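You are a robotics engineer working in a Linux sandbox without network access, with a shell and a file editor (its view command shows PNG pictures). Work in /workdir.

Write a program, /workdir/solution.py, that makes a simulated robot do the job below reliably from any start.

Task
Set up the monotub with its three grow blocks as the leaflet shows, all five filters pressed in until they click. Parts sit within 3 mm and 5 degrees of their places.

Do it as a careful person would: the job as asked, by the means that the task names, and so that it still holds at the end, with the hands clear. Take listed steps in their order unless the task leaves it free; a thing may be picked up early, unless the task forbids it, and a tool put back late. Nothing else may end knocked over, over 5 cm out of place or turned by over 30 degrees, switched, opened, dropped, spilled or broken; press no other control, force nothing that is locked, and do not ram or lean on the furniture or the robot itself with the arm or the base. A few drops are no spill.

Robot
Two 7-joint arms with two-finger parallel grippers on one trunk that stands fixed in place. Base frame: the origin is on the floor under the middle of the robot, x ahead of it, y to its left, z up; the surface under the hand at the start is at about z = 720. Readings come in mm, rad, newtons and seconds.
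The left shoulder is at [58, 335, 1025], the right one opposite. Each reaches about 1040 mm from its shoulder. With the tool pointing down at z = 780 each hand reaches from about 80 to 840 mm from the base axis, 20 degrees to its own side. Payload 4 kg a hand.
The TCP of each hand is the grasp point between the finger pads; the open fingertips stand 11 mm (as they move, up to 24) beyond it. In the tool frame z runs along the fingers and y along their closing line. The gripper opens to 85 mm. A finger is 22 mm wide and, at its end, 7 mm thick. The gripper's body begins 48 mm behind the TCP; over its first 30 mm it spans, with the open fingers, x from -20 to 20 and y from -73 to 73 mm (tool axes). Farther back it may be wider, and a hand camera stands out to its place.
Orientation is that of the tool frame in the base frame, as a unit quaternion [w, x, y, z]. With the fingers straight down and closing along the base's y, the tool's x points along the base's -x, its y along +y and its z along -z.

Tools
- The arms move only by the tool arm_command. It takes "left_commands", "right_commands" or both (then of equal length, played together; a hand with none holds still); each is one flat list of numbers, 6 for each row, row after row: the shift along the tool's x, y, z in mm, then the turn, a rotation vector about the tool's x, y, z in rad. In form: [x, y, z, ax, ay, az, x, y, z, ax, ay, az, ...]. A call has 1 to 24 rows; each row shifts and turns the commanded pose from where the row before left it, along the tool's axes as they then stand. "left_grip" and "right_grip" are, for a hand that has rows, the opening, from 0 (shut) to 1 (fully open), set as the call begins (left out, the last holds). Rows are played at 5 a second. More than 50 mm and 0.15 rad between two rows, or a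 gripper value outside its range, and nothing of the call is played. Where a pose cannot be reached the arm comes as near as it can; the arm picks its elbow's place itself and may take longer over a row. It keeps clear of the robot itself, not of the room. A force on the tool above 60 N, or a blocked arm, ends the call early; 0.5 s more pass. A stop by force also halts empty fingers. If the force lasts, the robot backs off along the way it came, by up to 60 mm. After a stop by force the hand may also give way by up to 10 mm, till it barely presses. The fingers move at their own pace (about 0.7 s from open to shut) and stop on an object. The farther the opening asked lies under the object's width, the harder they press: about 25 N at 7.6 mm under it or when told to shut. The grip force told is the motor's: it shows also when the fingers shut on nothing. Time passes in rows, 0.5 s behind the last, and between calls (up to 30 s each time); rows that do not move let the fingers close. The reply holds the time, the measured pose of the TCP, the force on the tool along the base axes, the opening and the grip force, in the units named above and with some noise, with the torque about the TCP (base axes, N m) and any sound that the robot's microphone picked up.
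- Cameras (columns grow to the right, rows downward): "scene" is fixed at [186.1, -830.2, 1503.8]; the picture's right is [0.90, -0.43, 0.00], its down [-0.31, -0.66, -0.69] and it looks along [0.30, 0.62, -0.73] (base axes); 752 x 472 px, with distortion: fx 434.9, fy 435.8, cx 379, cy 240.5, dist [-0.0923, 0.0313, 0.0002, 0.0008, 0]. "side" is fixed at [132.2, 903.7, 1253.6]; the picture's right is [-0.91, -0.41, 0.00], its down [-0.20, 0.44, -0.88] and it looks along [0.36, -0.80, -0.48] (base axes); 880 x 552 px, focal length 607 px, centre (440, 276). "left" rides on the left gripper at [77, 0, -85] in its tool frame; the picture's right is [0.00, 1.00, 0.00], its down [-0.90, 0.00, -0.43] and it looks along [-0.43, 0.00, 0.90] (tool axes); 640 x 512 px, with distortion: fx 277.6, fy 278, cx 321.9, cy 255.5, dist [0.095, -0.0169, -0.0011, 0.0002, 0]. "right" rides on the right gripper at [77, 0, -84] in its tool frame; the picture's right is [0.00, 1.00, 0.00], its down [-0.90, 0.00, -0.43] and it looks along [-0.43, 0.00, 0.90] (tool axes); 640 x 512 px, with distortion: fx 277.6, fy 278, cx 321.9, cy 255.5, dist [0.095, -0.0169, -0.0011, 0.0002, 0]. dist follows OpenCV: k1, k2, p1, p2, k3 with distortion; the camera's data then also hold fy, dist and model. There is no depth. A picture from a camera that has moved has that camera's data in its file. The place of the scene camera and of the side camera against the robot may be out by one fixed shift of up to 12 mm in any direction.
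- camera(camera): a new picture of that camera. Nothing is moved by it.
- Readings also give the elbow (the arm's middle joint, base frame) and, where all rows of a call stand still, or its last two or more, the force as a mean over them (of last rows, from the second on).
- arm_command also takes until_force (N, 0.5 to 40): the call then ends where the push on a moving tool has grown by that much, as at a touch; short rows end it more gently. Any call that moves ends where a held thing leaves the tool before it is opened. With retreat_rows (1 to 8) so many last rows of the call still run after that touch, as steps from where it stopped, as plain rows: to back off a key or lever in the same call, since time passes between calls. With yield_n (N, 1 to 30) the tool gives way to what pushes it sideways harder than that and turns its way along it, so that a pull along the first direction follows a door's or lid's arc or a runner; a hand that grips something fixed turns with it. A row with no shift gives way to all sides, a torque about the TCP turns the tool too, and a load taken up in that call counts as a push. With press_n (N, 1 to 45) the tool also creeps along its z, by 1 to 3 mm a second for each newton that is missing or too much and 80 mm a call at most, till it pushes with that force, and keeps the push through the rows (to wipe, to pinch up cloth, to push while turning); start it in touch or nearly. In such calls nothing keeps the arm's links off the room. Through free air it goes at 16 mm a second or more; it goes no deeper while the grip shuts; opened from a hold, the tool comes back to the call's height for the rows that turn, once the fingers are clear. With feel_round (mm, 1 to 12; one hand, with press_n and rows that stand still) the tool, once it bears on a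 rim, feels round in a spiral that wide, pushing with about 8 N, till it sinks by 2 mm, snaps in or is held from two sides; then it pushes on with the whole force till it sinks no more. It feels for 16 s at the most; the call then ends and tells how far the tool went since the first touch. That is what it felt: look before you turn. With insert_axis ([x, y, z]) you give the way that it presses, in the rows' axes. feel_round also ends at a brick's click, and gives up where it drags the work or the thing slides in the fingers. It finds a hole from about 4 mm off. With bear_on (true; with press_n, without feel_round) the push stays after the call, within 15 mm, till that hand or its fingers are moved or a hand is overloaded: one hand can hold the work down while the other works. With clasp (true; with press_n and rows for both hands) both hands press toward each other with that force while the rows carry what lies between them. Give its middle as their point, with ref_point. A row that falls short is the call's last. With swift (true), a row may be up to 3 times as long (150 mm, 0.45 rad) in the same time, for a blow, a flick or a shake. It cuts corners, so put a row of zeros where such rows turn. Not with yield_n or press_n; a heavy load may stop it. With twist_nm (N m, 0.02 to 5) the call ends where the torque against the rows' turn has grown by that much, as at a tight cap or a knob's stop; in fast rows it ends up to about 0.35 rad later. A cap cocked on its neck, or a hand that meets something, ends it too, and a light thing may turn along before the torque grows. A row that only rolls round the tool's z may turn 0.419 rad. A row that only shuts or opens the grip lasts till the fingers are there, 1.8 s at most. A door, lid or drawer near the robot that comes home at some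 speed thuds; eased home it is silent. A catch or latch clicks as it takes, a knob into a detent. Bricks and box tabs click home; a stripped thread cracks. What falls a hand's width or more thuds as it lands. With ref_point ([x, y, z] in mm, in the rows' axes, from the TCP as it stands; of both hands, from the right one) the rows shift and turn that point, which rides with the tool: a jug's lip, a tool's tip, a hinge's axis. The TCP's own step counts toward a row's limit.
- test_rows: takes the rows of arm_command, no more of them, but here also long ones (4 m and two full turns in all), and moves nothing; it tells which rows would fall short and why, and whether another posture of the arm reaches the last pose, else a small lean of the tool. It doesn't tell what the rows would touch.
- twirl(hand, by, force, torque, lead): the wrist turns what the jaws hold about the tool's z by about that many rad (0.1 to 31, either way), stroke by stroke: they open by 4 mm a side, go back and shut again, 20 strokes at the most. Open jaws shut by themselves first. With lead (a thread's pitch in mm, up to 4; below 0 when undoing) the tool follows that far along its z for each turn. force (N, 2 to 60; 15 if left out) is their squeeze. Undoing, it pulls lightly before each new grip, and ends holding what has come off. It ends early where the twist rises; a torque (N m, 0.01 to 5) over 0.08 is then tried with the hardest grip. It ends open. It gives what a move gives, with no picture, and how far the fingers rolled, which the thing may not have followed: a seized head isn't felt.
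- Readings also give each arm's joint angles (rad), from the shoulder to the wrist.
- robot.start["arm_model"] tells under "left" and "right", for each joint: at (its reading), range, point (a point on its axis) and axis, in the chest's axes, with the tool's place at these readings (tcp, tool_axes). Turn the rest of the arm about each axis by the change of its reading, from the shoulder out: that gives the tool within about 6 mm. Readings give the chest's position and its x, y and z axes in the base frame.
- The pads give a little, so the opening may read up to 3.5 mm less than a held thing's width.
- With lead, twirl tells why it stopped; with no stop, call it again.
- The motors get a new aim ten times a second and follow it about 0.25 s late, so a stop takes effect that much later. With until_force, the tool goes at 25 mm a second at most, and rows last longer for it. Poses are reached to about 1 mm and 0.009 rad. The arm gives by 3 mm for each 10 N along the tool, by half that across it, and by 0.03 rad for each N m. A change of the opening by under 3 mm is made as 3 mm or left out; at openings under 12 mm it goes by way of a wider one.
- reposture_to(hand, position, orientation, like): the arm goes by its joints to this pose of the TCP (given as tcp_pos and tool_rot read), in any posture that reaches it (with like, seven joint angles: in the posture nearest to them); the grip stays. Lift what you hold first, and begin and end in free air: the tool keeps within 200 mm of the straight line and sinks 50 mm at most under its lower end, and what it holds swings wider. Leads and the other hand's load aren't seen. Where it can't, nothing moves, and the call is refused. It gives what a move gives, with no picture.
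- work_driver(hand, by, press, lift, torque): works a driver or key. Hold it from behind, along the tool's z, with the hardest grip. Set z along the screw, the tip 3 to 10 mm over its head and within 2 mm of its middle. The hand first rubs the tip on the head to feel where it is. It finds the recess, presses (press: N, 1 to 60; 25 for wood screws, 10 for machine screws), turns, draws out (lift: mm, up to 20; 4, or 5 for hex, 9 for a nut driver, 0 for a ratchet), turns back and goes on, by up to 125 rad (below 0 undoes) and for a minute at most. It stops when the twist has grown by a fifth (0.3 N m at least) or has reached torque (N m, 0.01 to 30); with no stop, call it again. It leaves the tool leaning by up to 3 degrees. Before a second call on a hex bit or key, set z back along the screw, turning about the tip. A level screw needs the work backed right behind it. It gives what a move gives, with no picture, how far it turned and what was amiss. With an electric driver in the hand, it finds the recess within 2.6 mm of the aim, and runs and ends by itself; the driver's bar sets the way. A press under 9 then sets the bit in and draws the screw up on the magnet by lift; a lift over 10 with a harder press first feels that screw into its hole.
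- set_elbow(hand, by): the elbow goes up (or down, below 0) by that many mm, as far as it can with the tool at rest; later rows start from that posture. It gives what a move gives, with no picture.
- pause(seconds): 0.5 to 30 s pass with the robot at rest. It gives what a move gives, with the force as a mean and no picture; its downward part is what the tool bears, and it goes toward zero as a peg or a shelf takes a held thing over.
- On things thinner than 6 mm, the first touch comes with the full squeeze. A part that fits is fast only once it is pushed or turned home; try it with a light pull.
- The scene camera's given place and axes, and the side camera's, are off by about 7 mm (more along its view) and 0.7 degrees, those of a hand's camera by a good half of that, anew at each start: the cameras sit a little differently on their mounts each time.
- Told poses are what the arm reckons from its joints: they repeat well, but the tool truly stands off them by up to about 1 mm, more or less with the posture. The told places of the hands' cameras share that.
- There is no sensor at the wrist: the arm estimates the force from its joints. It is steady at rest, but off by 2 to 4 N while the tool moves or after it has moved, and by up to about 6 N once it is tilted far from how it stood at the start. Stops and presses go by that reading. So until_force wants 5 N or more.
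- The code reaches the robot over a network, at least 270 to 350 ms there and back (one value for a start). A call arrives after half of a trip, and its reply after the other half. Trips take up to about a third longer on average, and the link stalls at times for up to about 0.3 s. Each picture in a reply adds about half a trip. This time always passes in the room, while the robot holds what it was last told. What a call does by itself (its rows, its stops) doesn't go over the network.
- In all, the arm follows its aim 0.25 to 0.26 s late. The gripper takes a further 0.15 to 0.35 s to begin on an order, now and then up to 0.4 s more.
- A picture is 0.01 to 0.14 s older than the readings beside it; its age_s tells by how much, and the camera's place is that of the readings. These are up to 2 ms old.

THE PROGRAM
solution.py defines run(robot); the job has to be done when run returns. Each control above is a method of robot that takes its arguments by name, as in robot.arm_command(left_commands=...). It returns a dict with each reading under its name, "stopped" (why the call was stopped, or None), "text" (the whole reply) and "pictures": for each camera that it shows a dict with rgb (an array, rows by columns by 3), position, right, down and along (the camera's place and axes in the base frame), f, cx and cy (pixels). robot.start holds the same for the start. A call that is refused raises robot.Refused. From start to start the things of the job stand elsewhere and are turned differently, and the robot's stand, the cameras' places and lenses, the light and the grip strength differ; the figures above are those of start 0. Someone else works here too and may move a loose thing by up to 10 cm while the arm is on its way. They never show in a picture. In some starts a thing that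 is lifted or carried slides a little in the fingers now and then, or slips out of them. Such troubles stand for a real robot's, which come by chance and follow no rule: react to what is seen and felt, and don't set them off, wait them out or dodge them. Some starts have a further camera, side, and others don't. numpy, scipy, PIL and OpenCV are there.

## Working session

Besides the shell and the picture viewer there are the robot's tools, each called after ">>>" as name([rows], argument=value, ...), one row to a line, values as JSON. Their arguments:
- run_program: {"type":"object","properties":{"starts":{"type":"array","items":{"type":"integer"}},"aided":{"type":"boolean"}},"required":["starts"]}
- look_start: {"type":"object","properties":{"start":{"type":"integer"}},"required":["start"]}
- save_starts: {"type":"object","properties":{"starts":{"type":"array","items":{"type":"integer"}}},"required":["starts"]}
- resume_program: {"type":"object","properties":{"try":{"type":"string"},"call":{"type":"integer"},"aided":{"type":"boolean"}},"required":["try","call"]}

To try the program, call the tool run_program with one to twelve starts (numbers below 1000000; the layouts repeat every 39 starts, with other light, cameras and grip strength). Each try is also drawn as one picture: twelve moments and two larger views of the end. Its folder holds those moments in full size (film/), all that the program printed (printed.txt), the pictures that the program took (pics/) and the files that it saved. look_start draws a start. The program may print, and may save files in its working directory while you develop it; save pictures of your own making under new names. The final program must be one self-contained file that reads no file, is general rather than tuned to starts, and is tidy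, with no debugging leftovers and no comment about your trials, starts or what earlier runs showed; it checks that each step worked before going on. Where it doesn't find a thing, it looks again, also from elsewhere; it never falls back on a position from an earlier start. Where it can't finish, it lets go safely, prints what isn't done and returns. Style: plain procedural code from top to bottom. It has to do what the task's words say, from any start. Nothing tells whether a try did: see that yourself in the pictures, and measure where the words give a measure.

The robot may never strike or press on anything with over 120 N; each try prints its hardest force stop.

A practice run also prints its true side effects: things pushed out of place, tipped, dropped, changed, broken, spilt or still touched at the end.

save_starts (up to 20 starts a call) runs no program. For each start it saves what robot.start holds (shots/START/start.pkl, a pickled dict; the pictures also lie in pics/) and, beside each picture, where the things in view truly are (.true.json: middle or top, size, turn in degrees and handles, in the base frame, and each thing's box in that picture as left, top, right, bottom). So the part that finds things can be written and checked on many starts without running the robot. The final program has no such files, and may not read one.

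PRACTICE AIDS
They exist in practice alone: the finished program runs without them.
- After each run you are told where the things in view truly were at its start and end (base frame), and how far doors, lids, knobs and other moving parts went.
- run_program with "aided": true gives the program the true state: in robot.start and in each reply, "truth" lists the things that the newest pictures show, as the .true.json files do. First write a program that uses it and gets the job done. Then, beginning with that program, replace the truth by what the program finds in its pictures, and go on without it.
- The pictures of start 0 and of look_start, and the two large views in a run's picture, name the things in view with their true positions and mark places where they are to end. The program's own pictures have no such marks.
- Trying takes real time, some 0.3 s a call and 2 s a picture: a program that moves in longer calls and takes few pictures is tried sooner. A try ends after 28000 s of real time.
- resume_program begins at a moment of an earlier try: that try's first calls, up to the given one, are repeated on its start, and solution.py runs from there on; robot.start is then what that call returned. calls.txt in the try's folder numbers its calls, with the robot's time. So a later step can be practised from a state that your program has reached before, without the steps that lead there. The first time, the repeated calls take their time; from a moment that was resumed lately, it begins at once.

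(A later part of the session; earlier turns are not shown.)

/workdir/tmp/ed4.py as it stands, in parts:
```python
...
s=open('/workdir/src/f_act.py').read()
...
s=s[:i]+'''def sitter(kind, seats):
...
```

>>> run_program(starts=[247,250,251,252,253,254,255,256,257,258], aided=true)

```text
start 247: the program ran to its end; ended at 1238 s after 602 calls; force stops 0; side effects: none; picture: runs/038_start247/film.png
truly, at the start (base frame, mm): monotub middle [588.0, 6.0, 785.0], turned 39.0 degrees; drain grid middle [755.0, 333.0, 740.0], turned -12.0 degrees; grow block middle [462.0, 526.0, 750.0], turned -20.0 degrees; grow block middle [445.0, 381.0, 750.0], turned -99.0 degrees; grow block middle [461.0, 280.0, 750.0], turned -85.0 degrees; monotub lid middle [690.0, -390.0, 740.0], turned -91.0 degrees; humidity gauge middle [416.0, -385.0, 733.0], turned -37.0 degrees; mist nozzle middle [450.0, -575.0, 742.0], turned -169.0 degrees; air fan middle [491.0, -212.0, 732.0], turned -24.0 degrees; vent filter middle [473.0, 210.0, 738.0], turned -28.0 degrees; vent filter middle [527.0, 204.0, 738.0], turned -28.0 degrees; vent filter middle [410.0, -225.0, 738.0], turned -42.0 degrees; vent filter middle [498.0, -320.0, 738.0], turned -7.0 degrees; fan filter middle [517.0, -429.0, 729.0], turned -105.0 degrees
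truly, at the end (base frame, mm): monotub middle [586.0, 6.0, 785.0], turned 39.0 degrees; drain grid middle [587.0, 6.0, 744.0], turned -140.0 degrees; grow block middle [523.0, -46.0, 762.0], turned -141.0 degrees; grow block middle [650.0, 58.0, 762.0], turned -140.0 degrees; grow block middle [586.0, 6.0, 762.0], turned -141.0 degrees; monotub lid middle [586.0, 6.0, 860.0], turned -140.0 degrees; air fan middle [521.0, -49.0, 866.0], turned 130.0 degrees; vent filter middle [435.0, -60.0, 812.0], turned 130.0 degrees; vent filter middle [679.0, 140.0, 812.0], turned -47.0 degrees; vent filter middle [736.0, 71.0, 812.0], turned -51.0 degrees; vent filter middle [492.0, -129.0, 812.0], turned -49.0 degrees; fan filter middle [521.0, -49.0, 881.0], turned -95.0 degrees
Looking again, as the grow block slipped out of the fingers.
Looking again, as the grow block slipped out of the fingers.
Looking again, as the grow block slipped out of the fingers.
The monotub is set up.
cpu 157.4 calls 602

start 250: the program ran to its end; ended at 891 s after 431 calls; force stops 0; side effects: none; picture: runs/038_start250/film.png
truly, at the start (base frame, mm): monotub middle [500.0, 0.0, 785.0], turned -90.0 degrees; drain grid middle [789.0, 132.0, 740.0], turned 142.0 degrees; grow block middle [694.0, 451.0, 750.0], turned 90.0 degrees; grow block middle [485.0, 483.0, 750.0], turned -84.0 degrees; grow block middle [450.0, 340.0, 750.0], turned 71.0 degrees; monotub lid middle [703.0, -387.0, 740.0], turned -90.0 degrees; humidity gauge middle [486.0, -337.0, 733.0], turned 11.0 degrees; mist nozzle middle [544.0, -447.0, 742.0], turned 159.0 degrees; air fan middle [462.0, -539.0, 732.0], turned -142.0 degrees; vent filter middle [422.0, 198.0, 738.0],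 turned -56.0 degrees; vent filter middle [533.0, 245.0, 738.0], turned -59.0 degrees; vent filter middle [410.0, -270.0, 738.0], turned -33.0 degrees; vent filter middle [491.0, -238.0, 738.0], turned -27.0 degrees; fan filter middle [414.0, -433.0, 729.0], turned -78.0 degrees
truly, at the end (base frame, mm): monotub middle [502.0, -1.0, 785.0], turned -90.0 degrees; drain grid middle [503.0, 0.0, 744.0], turned 90.0 degrees; grow block middle [502.0, -83.0, 762.0], turned 90.0 degrees; grow block middle [503.0, 81.0, 762.0], turned -90.0 degrees; grow block middle [502.0, -1.0, 762.0], turned 89.0 degrees; monotub lid middle [502.0, 0.0, 860.0], turned -91.0 degrees; humidity gauge middle [545.0, 87.0, 859.0], turned 11.0 degrees; mist nozzle middle [453.0, 89.0, 867.0], turned -174.0 degrees; air fan middle [501.0, -85.0, 866.0], turned 0.0 degrees; vent filter middle [458.0, 158.0, 812.0], turned 179.0 degrees; vent filter middle [548.0, 157.0, 812.0], turned 166.0 degrees; vent filter middle [455.0, -158.0, 812.0], turned 175.0 degrees; vent filter middle [545.0, -159.0, 812.0], turned 179.0 degrees; fan filter middle [501.0, -85.0, 881.0], turned -62.0 degrees
The monotub is set up.
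cpu 128.8 calls 431

start 251: the program ran to its end; ended at 909 s after 467 calls; force stops 0; side effects: none; picture: runs/038_start251/film.png
truly, at the start (base frame, mm): monotub middle [518.0, -112.0, 785.0], turned 85.0 degrees; drain grid middle [812.0, 252.0, 740.0], turned 128.0 degrees; grow block middle [511.0, 423.0, 750.0], turned 94.0 degrees; grow block middle [514.0, 285.0, 750.0], turned -58.0 degrees; grow block middle [786.0, -93.0, 750.0], turned -29.0 degrees; monotub lid middle [765.0, -420.0, 740.0], turned 89.0 degrees; humidity gauge middle [498.0, -412.0, 733.0], turned 89.0 degrees; mist nozzle middle [503.0, -528.0, 742.0], turned -6.0 degrees; air fan middle [595.0, -457.0, 732.0], turned 24.0 degrees; vent filter middle [457.0, 151.0, 738.0], turned -40.0 degrees; vent filter middle [579.0, 143.0, 738.0], turned -23.0 degrees; vent filter middle [481.0, -334.0, 738.0], turned -56.0 degrees; vent filter middle [589.0, -365.0, 738.0], turned 9.0 degrees; fan filter middle [619.0, -686.0, 729.0], turned 114.0 degrees
truly, at the end (base frame, mm): monotub middle [520.0, -111.0, 785.0], turned 84.0 degrees; drain grid middle [520.0, -111.0, 744.0], turned 84.0 degrees; grow block middle [513.0, -194.0, 762.0], turned 84.0 degrees; grow block middle [529.0, -29.0, 762.0], turned -96.0 degrees; grow block middle [521.0, -112.0, 762.0], turned -96.0 degrees; monotub lid middle [521.0, -112.0, 860.0], turned 84.0 degrees; humidity gauge middle [470.0, -195.0, 859.0], turned -4.0 degrees; mist nozzle middle [561.0, -206.0, 867.0], turned 3.0 degrees; air fan middle [530.0, -28.0, 866.0], turned 84.0 degrees; vent filter middle [491.0, 51.0, 812.0], turned -5.0 degrees; vent filter middle [581.0, 42.0, 812.0], turned 3.0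 degrees; vent filter middle [460.0, -263.0, 812.0], turned -4.0 degrees; vent filter middle [549.0, -272.0, 812.0], turned 172.0 degrees; fan filter middle [530.0, -28.0, 881.0], turned 79.0 degrees
The monotub is set up.
cpu 100.5 calls 467

start 252: the program ran to its end; ended at 1099 s after 505 calls; force stops 0; side effects: none; picture: runs/038_start252/film.png
truly, at the start (base frame, mm): monotub middle [479.0, -22.0, 785.0], turned -105.0 degrees; drain grid middle [739.0, 356.0, 740.0], turned -16.0 degrees; grow block middle [317.0, 503.0, 750.0], turned -176.0 degrees; grow block middle [380.0, 316.0, 750.0], turned 48.0 degrees; grow block middle [747.0, 42.0, 750.0], turned 152.0 degrees; monotub lid middle [589.0, -387.0, 740.0], turned -93.0 degrees; humidity gauge middle [392.0, -572.0, 733.0], turned 2.0 degrees; mist nozzle middle [426.0, -367.0, 742.0], turned -119.0 degrees; air fan middle [294.0, -378.0, 732.0], turned 19.0 degrees; vent filter middle [307.0, 142.0, 738.0], turned -39.0 degrees; vent filter middle [403.0, 189.0, 738.0], turned -27.0 degrees; vent filter middle [316.0, -280.0, 738.0], turned -9.0 degrees; vent filter middle [431.0, -283.0, 738.0], turned -45.0 degrees; fan filter middle [299.0, -508.0, 729.0], turned 158.0 degrees; leaflet middle [821.0, -277.0, 853.0], turned -89.0 degrees
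truly, at the end (base frame, mm): monotub middle [480.0, -20.0, 785.0], turned -105.0 degrees; drain grid middle [481.0, -20.0, 744.0], turned -105.0 degrees; grow block middle [461.0, -99.0, 762.0], turned 75.0 degrees; grow block middle [481.0, -20.0, 762.0], turned 76.0 degrees; grow block middle [502.0, 60.0, 762.0], turned 74.0 degrees; monotub lid middle [480.0, -19.0, 860.0], turned -105.0 degrees; humidity gauge middle [543.0, 55.0, 859.0], turned 72.0 degrees; mist nozzle middle [454.0, 78.0, 867.0], turned -180.0 degrees; air fan middle [459.0, -101.0, 866.0], turned 75.0 degrees; vent filter middle [477.0, 144.0, 812.0], turned -14.0 degrees; vent filter middle [564.0, 122.0, 812.0], turned 164.0 degrees; vent filter middle [397.0, -161.0, 812.0], turned 165.0 degrees; vent filter middle [484.0, -184.0, 812.0], turned 165.0 degrees; fan filter middle [459.0, -101.0, 881.0], turned -125.0 degrees
Looking again, as the lid slipped out of the fingers.
Looking again, as the humidity gauge slipped out of the fingers.
The monotub is set up.
cpu 159.4 calls 505

start 253: the program ran to its end; ended at 904 s after 478 calls; force stops 0; side effects: none; picture: runs/038_start253/film.png
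truly, at the start (base frame, mm): monotub middle [681.0, -11.0, 785.0], turned -62.0 degrees; drain grid middle [877.0, 370.0, 740.0], turned 26.0 degrees; grow block middle [614.0, 589.0, 750.0], turned -92.0 degrees; grow block middle [611.0, 365.0, 750.0], turned 2.0 degrees; grow block middle [491.0, 299.0, 750.0], turned 1.0 degrees; monotub lid middle [783.0, -350.0, 740.0], turned -90.0 degrees; humidity gauge middle [589.0, -384.0, 733.0], turned -6.0 degrees; mist nozzle middle [520.0, -378.0, 742.0], turned -11.0 degrees; air fan middle [605.0, -480.0, 732.0], turned 16.0 degrees; vent filter middle [562.0, 212.0, 738.0], turned -15.0 degrees; vent filter middle [622.0, 266.0, 738.0], turned -26.0 degrees; vent filter middle [565.0, -269.0, 738.0], turned -24.0 degrees; vent filter middle [638.0, -242.0, 738.0], turned -20.0 degrees; fan filter middle [490.0, -231.0, 729.0], turned -2.0 degrees
truly, at the end (base frame, mm): monotub middle [681.0, -9.0, 785.0], turned -62.0 degrees; drain grid middle [682.0, -8.0, 744.0], turned 117.0 degrees; grow block middle [644.0, 64.0, 762.0], turned -64.0 degrees; grow block middle [720.0, -82.0, 762.0], turned -62.0 degrees; grow block middle [681.0, -8.0, 762.0], turned 118.0 degrees; monotub lid middle [682.0, -9.0, 860.0], turned -63.0 degrees; humidity gauge middle [679.0, 89.0, 859.0], turned 114.0 degrees; mist nozzle middle [597.0, 47.0, 867.0], turned 91.0 degrees; air fan middle [721.0, -84.0, 866.0], turned 27.0 degrees; vent filter middle [648.0, 152.0, 812.0], turned -154.0 degrees; vent filter middle [568.0, 110.0, 812.0], turned -153.0 degrees; vent filter middle [794.0, -128.0, 812.0], turned 28.0 degrees; vent filter middle [714.0, -170.0, 812.0], turned 28.0 degrees; fan filter middle [721.0, -84.0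, 881.0], turned -64.0 degrees
The monotub is set up.
cpu 88.6 calls 478

start 254: the program ran to its end; ended at 908 s after 453 calls; force stops 0; side effects: none; picture: runs/038_start254/film.png
truly, at the start (base frame, mm): monotub middle [603.0, 134.0, 785.0], turned 1.0 degrees; drain grid middle [788.0, 432.0, 740.0], turned 84.0 degrees; grow block middle [603.0, 629.0, 750.0], turned -89.0 degrees; grow block middle [510.0, 518.0, 750.0], turned 127.0 degrees; grow block middle [545.0, 383.0, 750.0], turned 95.0 degrees; monotub lid middle [731.0, -321.0, 740.0], turned -94.0 degrees; humidity gauge middle [466.0, -96.0, 733.0], turned -43.0 degrees; mist nozzle middle [459.0, -407.0, 742.0], turned -124.0 degrees; air fan middle [543.0, -478.0, 732.0], turned 11.0 degrees; vent filter middle [505.0, 303.0, 738.0], turned -35.0 degrees; vent filter middle [607.0, 293.0, 738.0], turned -45.0 degrees; vent filter middle [507.0, -221.0, 738.0], turned -55.0 degrees; vent filter middle [565.0, -154.0, 738.0], turned -59.0 degrees; fan filter middle [551.0, -298.0, 729.0], turned 109.0 degrees
truly, at the end (base frame, mm): monotub middle [577.0, 136.0, 785.0], turned 1.0 degrees; drain grid middle [578.0, 136.0, 744.0], turned 2.0 degrees; grow block middle [495.0, 134.0, 762.0], turned -178.0 degrees; grow block middle [660.0, 137.0, 762.0], turned 2.0 degrees; grow block middle [578.0, 136.0, 762.0], turned 1.0 degrees; monotub lid middle [577.0, 137.0, 860.0], turned 1.0 degrees; humidity gauge middle [488.0, 176.0, 859.0], turned -28.0 degrees; mist nozzle middle [490.0, 84.0, 867.0], turned 131.0 degrees; air fan middle [662.0, 139.0, 866.0], turned 92.0 degrees; vent filter middle [734.0, 185.0, 812.0], turned -88.0 degrees; vent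 filter middle [736.0, 95.0, 812.0], turned 91.0 degrees; vent filter middle [418.0, 177.0, 812.0], turned -88.0 degrees; vent filter middle [421.0, 87.0, 812.0], turned 91.0 degrees; fan filter middle [662.0, 139.0, 881.0], turned -146.0 degrees
The monotub is set up.
cpu 95.1 calls 453

start 255: the program ran to its end; ended at 884 s after 447 calls; force stops 0; side effects: none; picture: runs/038_start255/film.png
truly, at the start (base frame, mm): monotub middle [550.0, -150.0, 785.0], turned -90.0 degrees; drain grid middle [925.0, 90.0, 740.0], turned -61.0 degrees; grow block middle [493.0, 401.0, 750.0], turned -22.0 degrees; grow block middle [500.0, 269.0, 750.0], turned -99.0 degrees; grow block middle [601.0, 172.0, 750.0], turned -94.0 degrees; monotub lid middle [734.0, -505.0, 740.0], turned -91.0 degrees; humidity gauge middle [754.0, -216.0, 733.0], turned 92.0 degrees; mist nozzle middle [525.0, -334.0, 742.0], turned 147.0 degrees; air fan middle [491.0, -699.0, 732.0], turned -158.0 degrees; vent filter middle [588.0, 27.0, 738.0], turned -24.0 degrees; vent filter middle [685.0, 64.0, 738.0], turned -10.0 degrees; vent filter middle [443.0, -363.0, 738.0], turned -49.0 degrees; vent filter middle [545.0, -422.0, 738.0], turned -51.0 degrees; fan filter middle [577.0, -684.0, 729.0], turned -14.0 degrees
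truly, at the end (base frame, mm): monotub middle [553.0, -148.0, 785.0], turned -90.0 degrees; drain grid middle [552.0, -148.0, 744.0], turned -90.0 degrees; grow block middle [552.0, -66.0, 762.0], turned -92.0 degrees; grow block middle [552.0, -230.0, 762.0], turned -90.0 degrees; grow block middle [552.0, -148.0, 762.0], turned -91.0 degrees; monotub lid middle [553.0, -147.0, 860.0], turned -90.0 degrees; humidity gauge middle [596.0, -59.0, 859.0], turned 168.0 degrees; mist nozzle middle [503.0, -58.0, 867.0], turned -37.0 degrees; air fan middle [552.0, -232.0, 866.0], turned -1.0 degrees; vent filter middle [509.0, 10.0, 812.0], turned 179.0 degrees; vent filter middle [599.0, 9.0, 812.0], turned 179.0 degrees; vent filter middle [506.0, -306.0, 812.0], turned 178.0 degrees; vent filter middle [596.0, -307.0, 812.0], turned 0.0 degrees; fan filter middle [552.0, -232.0, 881.0], turned 167.0 degrees
The monotub is set up.
cpu 89.0 calls 447

start 256: the program ran to its end; ended at 890 s after 438 calls; force stops 0; side effects: none; picture: runs/038_start256/film.png
truly, at the start (base frame, mm): monotub middle [479.0, -86.0, 785.0], turned 0.0 degrees; drain grid middle [721.0, 248.0, 740.0], turned 80.0 degrees; grow block middle [362.0, 425.0, 750.0], turned -16.0 degrees; grow block middle [403.0, 273.0, 750.0], turned -100.0 degrees; grow block middle [400.0, 165.0, 750.0], turned -87.0 degrees; monotub lid middle [628.0, -458.0, 740.0], turned -91.0 degrees; humidity gauge middle [428.0, -505.0, 733.0], turned -146.0 degrees; mist nozzle middle [364.0, -695.0, 742.0], turned -5.0 degrees; air fan middle [396.0, -604.0, 732.0], turned -70.0 degrees; vent filter middle [349.0, 50.0, 738.0], turned -24.0 degrees; vent filter middle [512.0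, 73.0, 738.0], turned -49.0 degrees; vent filter middle [353.0, -275.0, 738.0], turned -50.0 degrees; vent filter middle [443.0, -428.0, 738.0], turned -38.0 degrees; fan filter middle [436.0, -333.0, 729.0], turned 72.0 degrees
truly, at the end (base frame, mm): monotub middle [479.0, -87.0, 785.0], turned 0.0 degrees; drain grid middle [478.0, -87.0, 744.0], turned 0.0 degrees; grow block middle [397.0, -86.0, 762.0], turned 179.0 degrees; grow block middle [561.0, -87.0, 762.0], turned 179.0 degrees; grow block middle [480.0, -87.0, 762.0], turned 180.0 degrees; monotub lid middle [479.0, -86.0, 860.0], turned -1.0 degrees; humidity gauge middle [392.0, -43.0, 859.0], turned -87.0 degrees; mist nozzle middle [391.0, -136.0, 867.0], turned 58.0 degrees; air fan middle [564.0, -86.0, 866.0], turned -1.0 degrees; vent filter middle [322.0, -41.0, 812.0], turned -91.0 degrees; vent filter middle [638.0, -42.0, 812.0], turned -90.0 degrees; vent filter middle [321.0, -131.0, 812.0], turned -90.0 degrees; vent filter middle [637.0, -132.0, 812.0], turned -91.0 degrees; fan filter middle [564.0, -86.0, 881.0], turned 132.0 degrees
The monotub is set up.
cpu 92.9 calls 438

start 257: the program ran to its end; ended at 954 s after 471 calls; force stops 0; side effects: none; picture: runs/038_start257/film.png
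truly, at the start (base frame, mm): monotub middle [501.0, -86.0, 785.0], turned -171.0 degrees; drain grid middle [717.0, 244.0, 740.0], turned 42.0 degrees; grow block middle [324.0, 491.0, 750.0], turned 100.0 degrees; grow block middle [367.0, 402.0, 750.0], turned -91.0 degrees; grow block middle [351.0, 300.0, 750.0], turned -105.0 degrees; monotub lid middle [583.0, -400.0, 740.0], turned -90.0 degrees; humidity gauge middle [365.0, -412.0, 733.0], turned -56.0 degrees; mist nozzle middle [376.0, -603.0, 742.0], turned 83.0 degrees; air fan middle [413.0, -665.0, 732.0], turned 1.0 degrees; vent filter middle [397.0, 149.0, 738.0], turned -16.0 degrees; vent filter middle [326.0, 212.0, 738.0], turned -34.0 degrees; vent filter middle [363.0, -283.0, 738.0], turned -42.0 degrees; vent filter middle [381.0, -340.0, 738.0], turned -13.0 degrees; fan filter middle [365.0, -499.0, 729.0], turned -98.0 degrees; leaflet middle [814.0, -356.0, 853.0], turned -90.0 degrees
truly, at the end (base frame, mm): monotub middle [501.0, -88.0, 785.0], turned -172.0 degrees; drain grid middle [501.0, -88.0, 744.0], turned 8.0 degrees; grow block middle [420.0, -101.0, 762.0], turned 8.0 degrees; grow block middle [583.0, -77.0, 762.0], turned -172.0 degrees; grow block middle [501.0, -88.0, 762.0], turned -172.0 degrees; monotub lid middle [501.0, -87.0, 860.0], turned 9.0 degrees; humidity gauge middle [407.0, -59.0, 859.0], turned -138.0 degrees; mist nozzle middle [422.0, -150.0, 867.0], turned 151.0 degrees; air fan middle [585.0, -75.0, 866.0], turned 99.0 degrees; vent filter middle [651.0, -20.0, 812.0], turned 98.0 degrees; vent filter middle [338.0, -66.0, 812.0], turned -83.0 degrees; vent filter middle [351.0, -155.0, 812.0], turned -81.0 degrees; vent filter middle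 [664.0, -109.0, 812.0], turned -82.0 degrees; fan filter middle [585.0, -75.0, 881.0], turned -148.0 degrees
Looking again, as the fan slipped out of the fingers.
The monotub is set up.
cpu 118.2 calls 471

start 258: the program ran to its end; ended at 1017 s after 499 calls; force stops 0; side effects: none; picture: runs/038_start258/film.png
truly, at the start (base frame, mm): monotub middle [570.0, 43.0, 785.0], turned 178.0 degrees; drain grid middle [796.0, 344.0, 740.0], turned 151.0 degrees; grow block middle [689.0, 572.0, 750.0], turned -62.0 degrees; grow block middle [516.0, 505.0, 750.0], turned 39.0 degrees; grow block middle [532.0, 366.0, 750.0], turned -100.0 degrees; monotub lid middle [735.0, -317.0, 740.0], turned -95.0 degrees; humidity gauge middle [550.0, -337.0, 733.0], turned -79.0 degrees; mist nozzle middle [540.0, -112.0, 742.0], turned 149.0 degrees; air fan middle [562.0, -586.0, 732.0], turned 15.0 degrees; vent filter middle [459.0, 247.0, 738.0], turned -21.0 degrees; vent filter middle [517.0, 223.0, 738.0], turned -56.0 degrees; vent filter middle [498.0, -169.0, 738.0], turned -30.0 degrees; vent filter middle [650.0, -119.0, 738.0], turned 11.0 degrees; fan filter middle [523.0, -507.0, 729.0], turned 175.0 degrees
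truly, at the end (base frame, mm): monotub middle [570.0, 44.0, 785.0], turned 179.0 degrees; drain grid middle [570.0, 43.0, 744.0], turned -1.0 degrees; grow block middle [487.0, 46.0, 762.0], turned 179.0 degrees; grow block middle [653.0, 41.0, 762.0], turned -2.0 degrees; grow block middle [571.0, 43.0, 762.0], turned 179.0 degrees; monotub lid middle [571.0, 42.0, 860.0], turned -1.0 degrees; humidity gauge middle [484.0, 86.0, 859.0], turned 55.0 degrees; mist nozzle middle [481.0, -6.0, 867.0], turned 165.0 degrees; air fan middle [656.0, 39.0, 866.0], turned 89.0 degrees; vent filter middle [413.0, 93.0, 812.0], turned 92.0 degrees; vent filter middle [729.0, 85.0, 812.0], turned 89.0 degrees; vent filter middle [727.0, -5.0, 812.0], turned 89.0 degrees; vent filter middle [411.0, 3.0, 812.0], turned 84.0 degrees; fan filter middle [656.0, 39.0, 881.0], turned -126.0 degrees
Looking again, as the grow block slipped out of the fingers.
The monotub is set up.
cpu 118.9 calls 499
```

```bash
cd /workdir; export OPENBLAS_NUM_THREADS=1; python3 tmp/judge.py 'runs/038*'
```

```text
038_start247 takes 16 rises 4 stops 1 | G1.0 B1.1 B0.1 B0.0 V1.5 V1.5 V1.2 V0.8 L0.0 N1.1 H1.5 F0.4 C0.4
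      ['53:SETBACK the grow block slipped out of the fingers', '88:SETBACK the grow block slipped out of the fingers', '174:SETBACK the grow block slipped out of the fingers', '192:UNFLIP left [-2.76 -0.36 -1.91 1.74 -0.35 1.29 0.9']
038_start250 takes 13 rises 2 stops 0 | G1.4 B0.5 B1.1 B0.0 V1.4 V1.0 V2.2 V2.0 L1.0 N0.6 H0.6 F0.5 C0.5
038_start251 takes 13 rises 17 stops 0 | G0.0 B1.9 B0.4 B1.4 V0.8 V0.6 V1.3 V1.1 L1.4 N1.4 H0.1 F0.5 C0.5
      ['0:UNFLIP right [ 2.1 -0.67 1.35 1.61 0.65 1.68 2.42]']
038_start252 takes 15 rises 4 stops 0 | G1.0 B2.5 B1.0 B0.7 V0.5 V1.1 V1.4 V1.5 L1.0 N1.1 H0.4 F1.0 C1.0
      ['307:SETBACK the lid slipped out of the fingers', '383:SETBACK the humidity gauge slipped out of the fing', '405:SHORT right 135 95 [ 1.77 0.44 1.42 2.53 0.02 0.26', '405:EASE right 30 0']
038_start253 takes 14 rises 1 stops 0 | G1.4 B1.7 B0.3 B1.0 V1.5 V1.1 V1.1 V1.5 L1.0 N0.6 H0.7 F0.8 C0.8
038_start254 takes 13 rises 3 stops 0 | G1.0 B0.7 B0.7 B1.0 V1.3 V1.3 V1.3 V1.7 L1.0 N1.5 H1.5 F0.5 C0.5
      ['121:PULL left [-30. -1. 0.]']
038_start255 takes 14 rises 20 stops 0 | G1.0 B1.1 B1.1 B1.0 V1.0 V1.4 V2.0 V2.2 L1.0 N1.0 H1.0 F1.0 C1.0
      ['0:UNFLIP right [ 2.09 -0.65 1.34 1.58 0.64 1.7 2.44]']
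038_start256 takes 13 rises 14 stops 0 | G1.0 B1.1 B0.5 B1.0 V1.4 V1.0 V1.0 V0.0 L1.0 N1.8 H0.6 F1.5 C1.5
      ['0:UNFLIP right [ 2.02 -0.65 1.34 1.66 0.63 1.64 2.46']
038_start257 takes 14 rises 2 stops 1 | G0.0 B1.7 B0.6 B0.0 V1.5 V0.6 V0.5 V1.6 L1.0 N0.2 H0.6 F1.3 C1.3
      ['375:SETBACK the fan slipped out of the fingers']
038_start258 takes 15 rises 3 stops 0 | G1.0 B0.8 B1.6 B1.4 V1.3 V1.3 V1.3 V1.3 L2.2 N1.2 H0.5 F1.5 C1.5
      ['130:SETBACK the grow block slipped out of the fingers']
```

```bash
cd /workdir && cat build.sh && wc -l src/*.py && awk 'length>120 && !/#D$/ {print FILENAME": "FNR}' src/*.py; ls runs | tail -5; python3 -m pyflakes --version 2>/dev/null
```

```text
#!/bin/bash
cd /workdir
if [ "$1" = final ]; then cat src/*.py | grep -v '#D$' > solution.py; else cat src/*.py $1 devlog.py > solution.py; fi
python3 -m py_compile solution.py && wc -l solution.py
  230 src/a_base.py
  274 src/b_shapes.py
  300 src/c_vision.py
  189 src/d_track.py
  367 src/e_plan.py
  639 src/f_act.py
 1999 total
038_start254
038_start255
038_start256
038_start257
038_start258
```

```bash
cd /workdir && ./build.sh final && cp solution.py tmp/final_candidate.py && wc solution.py && grep -n "note(\|show(\|truth\|#D\|open(\|pickle" solution.py | head -20; sed -n 1,140p solution.py
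```

```text
1968 solution.py
 1968 12006 91706 solution.py
"""Sets up the monotub with two arms, guided by the two hand cameras.

The parts are found by their colours and measured by fitting models of their edges to the pictures.
For each step of the leaflet a grip is planned, the part is taken, measured in the fingers, brought
to its seat and checked there. After a setback the table is looked over again and the step retried.

Lengths are in mm and angles in degrees. A pose is a 4 x 4 matrix, in the base frame unless said
otherwise. Each part has its own frame in the middle of its underside, with z up as it sits in the
finished kit.
"""
from functools import lru_cache
from itertools import chain, islice, product
from types import SimpleNamespace as Record

import cv2
import numpy as np
from numpy.linalg import inv, norm
from scipy.spatial import ConvexHull
from scipy.spatial.transform import Rotation

TABLE = 720.0
HANDS = ('left', 'right')
OTHER = {'left': 'right', 'right': 'left'}
SIDE = {'left': 1, 'right': -1}
SHOULDER = {hand: np.array([58.0, 335.0 * SIDE[hand], 1025.0]) for hand in HANDS}
UPPER_ARM, FOREARM, WRIST_TO_TCP = 421.0, 314.0, 309.0
NEAREST, FARTHEST = 256.0, 726.0    # shoulder to wrist
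OPEN = 85.0
UP = np.array([0.0, 0.0, 1.0])

BOT = Record()    # the robot and its latest readings
KIT = Record()    # what is known of the things on the table


class Setback(Exception):
    """A step did not go as it should."""


def expect(condition, otherwise):
    if not condition:
        raise Setback(otherwise)


# ---------------------------------------------------------------- poses

def at(x=0.0, y=0.0, z=0.0):
    pose = np.eye(4)
    pose[:3, 3] = x, y, z
    return pose


def turn(vector):
    pose = np.eye(4)
    pose[:3, :3] = cv2.Rodrigues(np.radians(np.array(vector, float)))[0]
    return pose


def rx(angle):
    return turn([angle, 0, 0])


def ry(angle):
    return turn([0, angle, 0])


def rz(angle):
    return turn([0, 0, angle])


def about(point, rotation):
    return at(*point) @ rotation @ at(*-np.array(point))


def shifted(pose, shift):
    return at(*shift) @ pose


def raised(pose, height):
    return at(z=height) @ pose


def carry(pose, points):
    return np.asarray(points, float) @ pose[:3, :3].T + pose[:3, 3]


def unit(vectors):
    return vectors / np.maximum(norm(vectors, axis=-1, keepdims=True), 1e-9)


def angle_of(cosine):
    return np.degrees(np.arccos(np.clip(cosine, -1, 1)))


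def apart(a, b):
    """The distance and the angle between two poses."""
    return norm(a[:3, 3] - b[:3, 3]), angle_of((np.trace(a[:3, :3].T @ b[:3, :3]) - 1) / 2)


def heading(vector):
    return np.degrees(np.arctan2(vector[1], vector[0]))


def tilt_of(pose):
    return angle_of(pose[2, 2])


def halfway(a, b):
    """The mean of two poses that differ by a shift and a turn about their z."""
    change = inv(a) @ b
    return a @ at(*change[:3, 3] / 2) @ rz(heading(change[:3, 0]) / 2)


def pointing(yaw, pitch=0.0, roll=0.0):
    """The tool pointing down. At yaw 0 its camera is on the robot's side; pitch raises the camera."""
    return rz(yaw) @ ry(pitch) @ rx(roll) @ ry(180)


def way_out(tool, slant=0.0):
    """A way up that runs along the finger pads: the steepest one, or one at a slant to that."""
    return turn(slant * tool[:3, 1])[:3, :3] @ unit(UP - tool[:3, 1] * tool[2, 1])


# ---------------------------------------------------------------- moving the arms

def wrist_of(pose):
    return pose[:3, 3] - WRIST_TO_TCP * pose[:3, 2]


def elbow_of(hand, pose):
    """Where the elbow is with the tool at a pose, if it is as high as it can be."""
    line = wrist_of(pose) - SHOULDER[hand]
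    along = min((UPPER_ARM ** 2 - FOREARM ** 2 + line @ line) / (2 * norm(line)), UPPER_ARM)
    upward = unit(UP - unit(line) * unit(line)[2])
    return SHOULDER[hand] + along * unit(line) + np.sqrt(UPPER_ARM ** 2 - along ** 2) * upward


def tool_angles(hand, pose, twist=0.0):
    """Yaw, pitch and roll of the tool, the yaw counted through the range of the last joint."""
    level = (pose @ ry(180))[:3, :3]
    middle = heading(wrist_of(pose) - SHOULDER[hand]) + SIDE[hand] * (180 - twist)
```

```bash
cd /workdir && cat > tmp/unused.py <<'EOF'
import ast, sys, collections
src = open('solution.py').read()
tree = ast.parse(src)
defs = []
for n in tree.body:
    if isinstance(n, (ast.FunctionDef, ast.ClassDef)): defs.append(n.name)
    elif isinstance(n, ast.Assign):
        for t in n.targets:
            for m in ast.walk(t):
                if isinstance(m, ast.Name): defs.append(m.id)
    elif isinstance(n, (ast.Import, ast.ImportFrom)):
        for a in n.names: defs.append(a.asname or a.name)
uses = collections.Counter(m.id for m in ast.walk(tree) if isinstance(m, ast.Name) and isinstance(m.ctx, ast.Load))
print('unused top-level', [d for d in defs if not uses[d]])
print('dup', [d for d, c in collections.Counter(defs).items() if c > 1])
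import builtins
for f in tree.body:
    if isinstance(f, ast.FunctionDef):
        stores = {m.id for m in ast.walk(f) if isinstance(m, ast.Name) and isinstance(m.ctx, ast.Store)}
        args = {a.arg for m in ast.walk(f) if isinstance(m, ast.arguments) for a in m.args + m.kwonlyargs + ([m.vararg] if m.vararg else []) + ([m.kwarg] if m.kwarg else [])}
        loads = {m.id for m in ast.walk(f) if isinstance(m, ast.Name) and isinstance(m.ctx, ast.Load)}
        inner = {m.name for m in ast.walk(f) if isinstance(m, (ast.FunctionDef, ast.ExceptHandler)) and m.name}
        un = [s for s in (stores | args) - loads if not s.startswith('_')]
        if un: print(f.name, 'unused local', un)
        und = [l for l in loads - stores - args - inner if l not in defs and not hasattr(builtins, l)]
        if und: print(f.name, 'undefined', und)
EOF
python3 tmp/unused.py; grep -n "#" solution.py | head -60; cat tmp/judge.py
```

```text
unused top-level ['run']
dup []
candidates unused local ['score']
27:NEAREST, FARTHEST = 256.0, 726.0    # shoulder to wrist
31:BOT = Record()    # the robot and its latest readings
32:KIT = Record()    # what is known of the things on the table
44:# ---------------------------------------------------------------- poses
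123:# ---------------------------------------------------------------- moving the arms
229:# ---------------------------------------------------------------- shapes
230:# An outline is a set of points with their outward normals. An edge is a set of samples, each a
231:# point, a tangent and the normals of the two faces that meet there; it shows in a picture where
232:# just one of the two faces the camera. A solid is convex and given by its bounding planes.
234:TOP, UNDER, OUTER, INNER, NONE = (0, 1), (0, -1), (1, 0), (-1, 0), (0, 0)    # (outward, up)
332:# ---------------------------------------------------------------- the gripper
365:# The bright strips on the sides of the two open finger pads, in the tool frame.
370:# ---------------------------------------------------------------- the parts
371:# Besides its edges and solids a kind of part has patches: the colour, the heights and the plan of
372:# what a picture shows of it. Its likenesses are the turns that leave it as it is, and its period is
373:# the least of them about its z. A fit that bears out a greater share of its edges than sure is trusted.
503:# ---------------------------------------------------------------- pictures
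506:WOOD = np.array([140.0, 99.0, 80.0])    # the table's colour, which sets the white balance
588:# ---------------------------------------------------------------- fitting edges
675:# ---------------------------------------------------------------- searching by colour
756:# ---------------------------------------------------------------- calibrating the hand cameras
803:# ---------------------------------------------------------------- keeping track of the things
804:# A thing has a kind and a pose. It counts as placed once it belongs to the tub and moves with it.
805:# The play of a fit is given along and about three axes: those of the base, or of the tool for GRIPPED.
807:WHOLE_TABLE = (620, -40), (400, 820)    # its middle, and how far it reaches from there
984:# ---------------------------------------------------------------- planning
985:# Each way of doing a thing has a cost, which is infinite where it cannot be done.
986:# A grip is a pose of the tool on a part, with the part's width between the pads.
1039:# The leans in which a fallen part may be let go: first those from which it tips upright.
1044:EXIT = 45    # how far a tool is drawn out from a grip before it goes straight up
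1045:NEARLY = 17    # how far before its seat a vent filter is lined up
1351:# ---------------------------------------------------------------- getting about
1466:# ---------------------------------------------------------------- looking over the table
1592:# ---------------------------------------------------------------- taking and putting
1819:    slack = {GRID.name: 1.9, BLOCK.name: 2.4, LID.name: 2.2}.get(kind.name, 4)    # the others are held by their holes
1823:# ---------------------------------------------------------------- the job
"""final errors from the last truth of each part in an aided run, and a digest of the log"""
import sys,re,glob,pickle,numpy as np
def rot(a): a=np.radians(a); return np.array([[np.cos(a),np.sin(a)],[-np.sin(a),np.cos(a)]])
def errors(T):
    def one(n): return [t for t in T if t['name']==n]
    if not one('monotub'): return 'no tub'
    tub=one('monotub')[0]; out=[]
    def loc(t,b): return rot(b['yaw'])@(np.array(t['centre'][:2])-b['centre'][:2])
    def rep(tag,t,b,spots,z,per=180):
        p=loc(t,b); e=min(np.linalg.norm(p-s) for s in np.array(spots,float)); a=abs((t['yaw']-b['yaw']+per/2)%per-per/2) if per else 0
        dz=t['centre'][2]-z
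        out.append('%s%.1f'%(tag,e)+('/a%.0f'%a if a>2 else '')+('/z%+.0f'%dz if abs(dz)>1 else '')+('!!' if e>3 or a>5 or abs(dz)>2 else ''))
    for t in one('drain grid'): rep('G',t,tub,[(0,0)],744)
    for t in one('grow block'): rep('B',t,tub,[(0,0),(82.5,0),(-82.5,0)],762)
    for t in one('vent filter'): rep('V',t,tub,[(x,y) for x in(-158,158) for y in(-45,45)],812,0)
    for lid in one('monotub lid'):
        rep('L',lid,tub,[(0,0)],860)
        for t in one('mist nozzle'): rep('N',t,lid,[(-88,-50),(88,50)],867,0)
        for t in one('humidity gauge'): rep('H',t,lid,[(-88,42),(88,-42)],859,0)
        for t in one('air fan'): rep('F',t,lid,[(85,0),(-85,0)],866,90)
        for t in one('fan filter'): rep('C',t,lid,[(85,0),(-85,0)],881,0)
    return ' '.join(out)+('' if len(out)==13 else ' (%d)'%len(out))
for d in sorted(sum([glob.glob(a) for a in sys.argv[1:]],[]),key=lambda d:int(d.split('start')[-1])):
    L=open(d+'/log.txt').read().split('\n')
    takes=sum(' take ' in l for l in L); 
    ev=[l.split()[0]+':'+' '.join(l.split()[2:])[:50] for l in L if re.search('SETBACK|felt|Traceback|Error|UNFLIP|SHORT|EASE|PULL|REFUSED',l)]
    st=[l for l in L if ' stopped ' in l and 'left the tool' not in l]
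    log=pickle.load(open(d+'/log.pkl','rb')); T={}
    for nm,kw,r in log[-2:]:
        if kw.get('camera') in('scene','side'):
            for t in r.get('truth') or []: T[(t['name'],tuple(t['centre']))]=t
    print(d[5:],'takes',takes,'rises',sum(' search ' in l and int(l.split()[0])>14 for l in L),'stops',len(st),'|',errors(list(T.values())) if T else '')
    if ev: print('     ',ev[:14])
```

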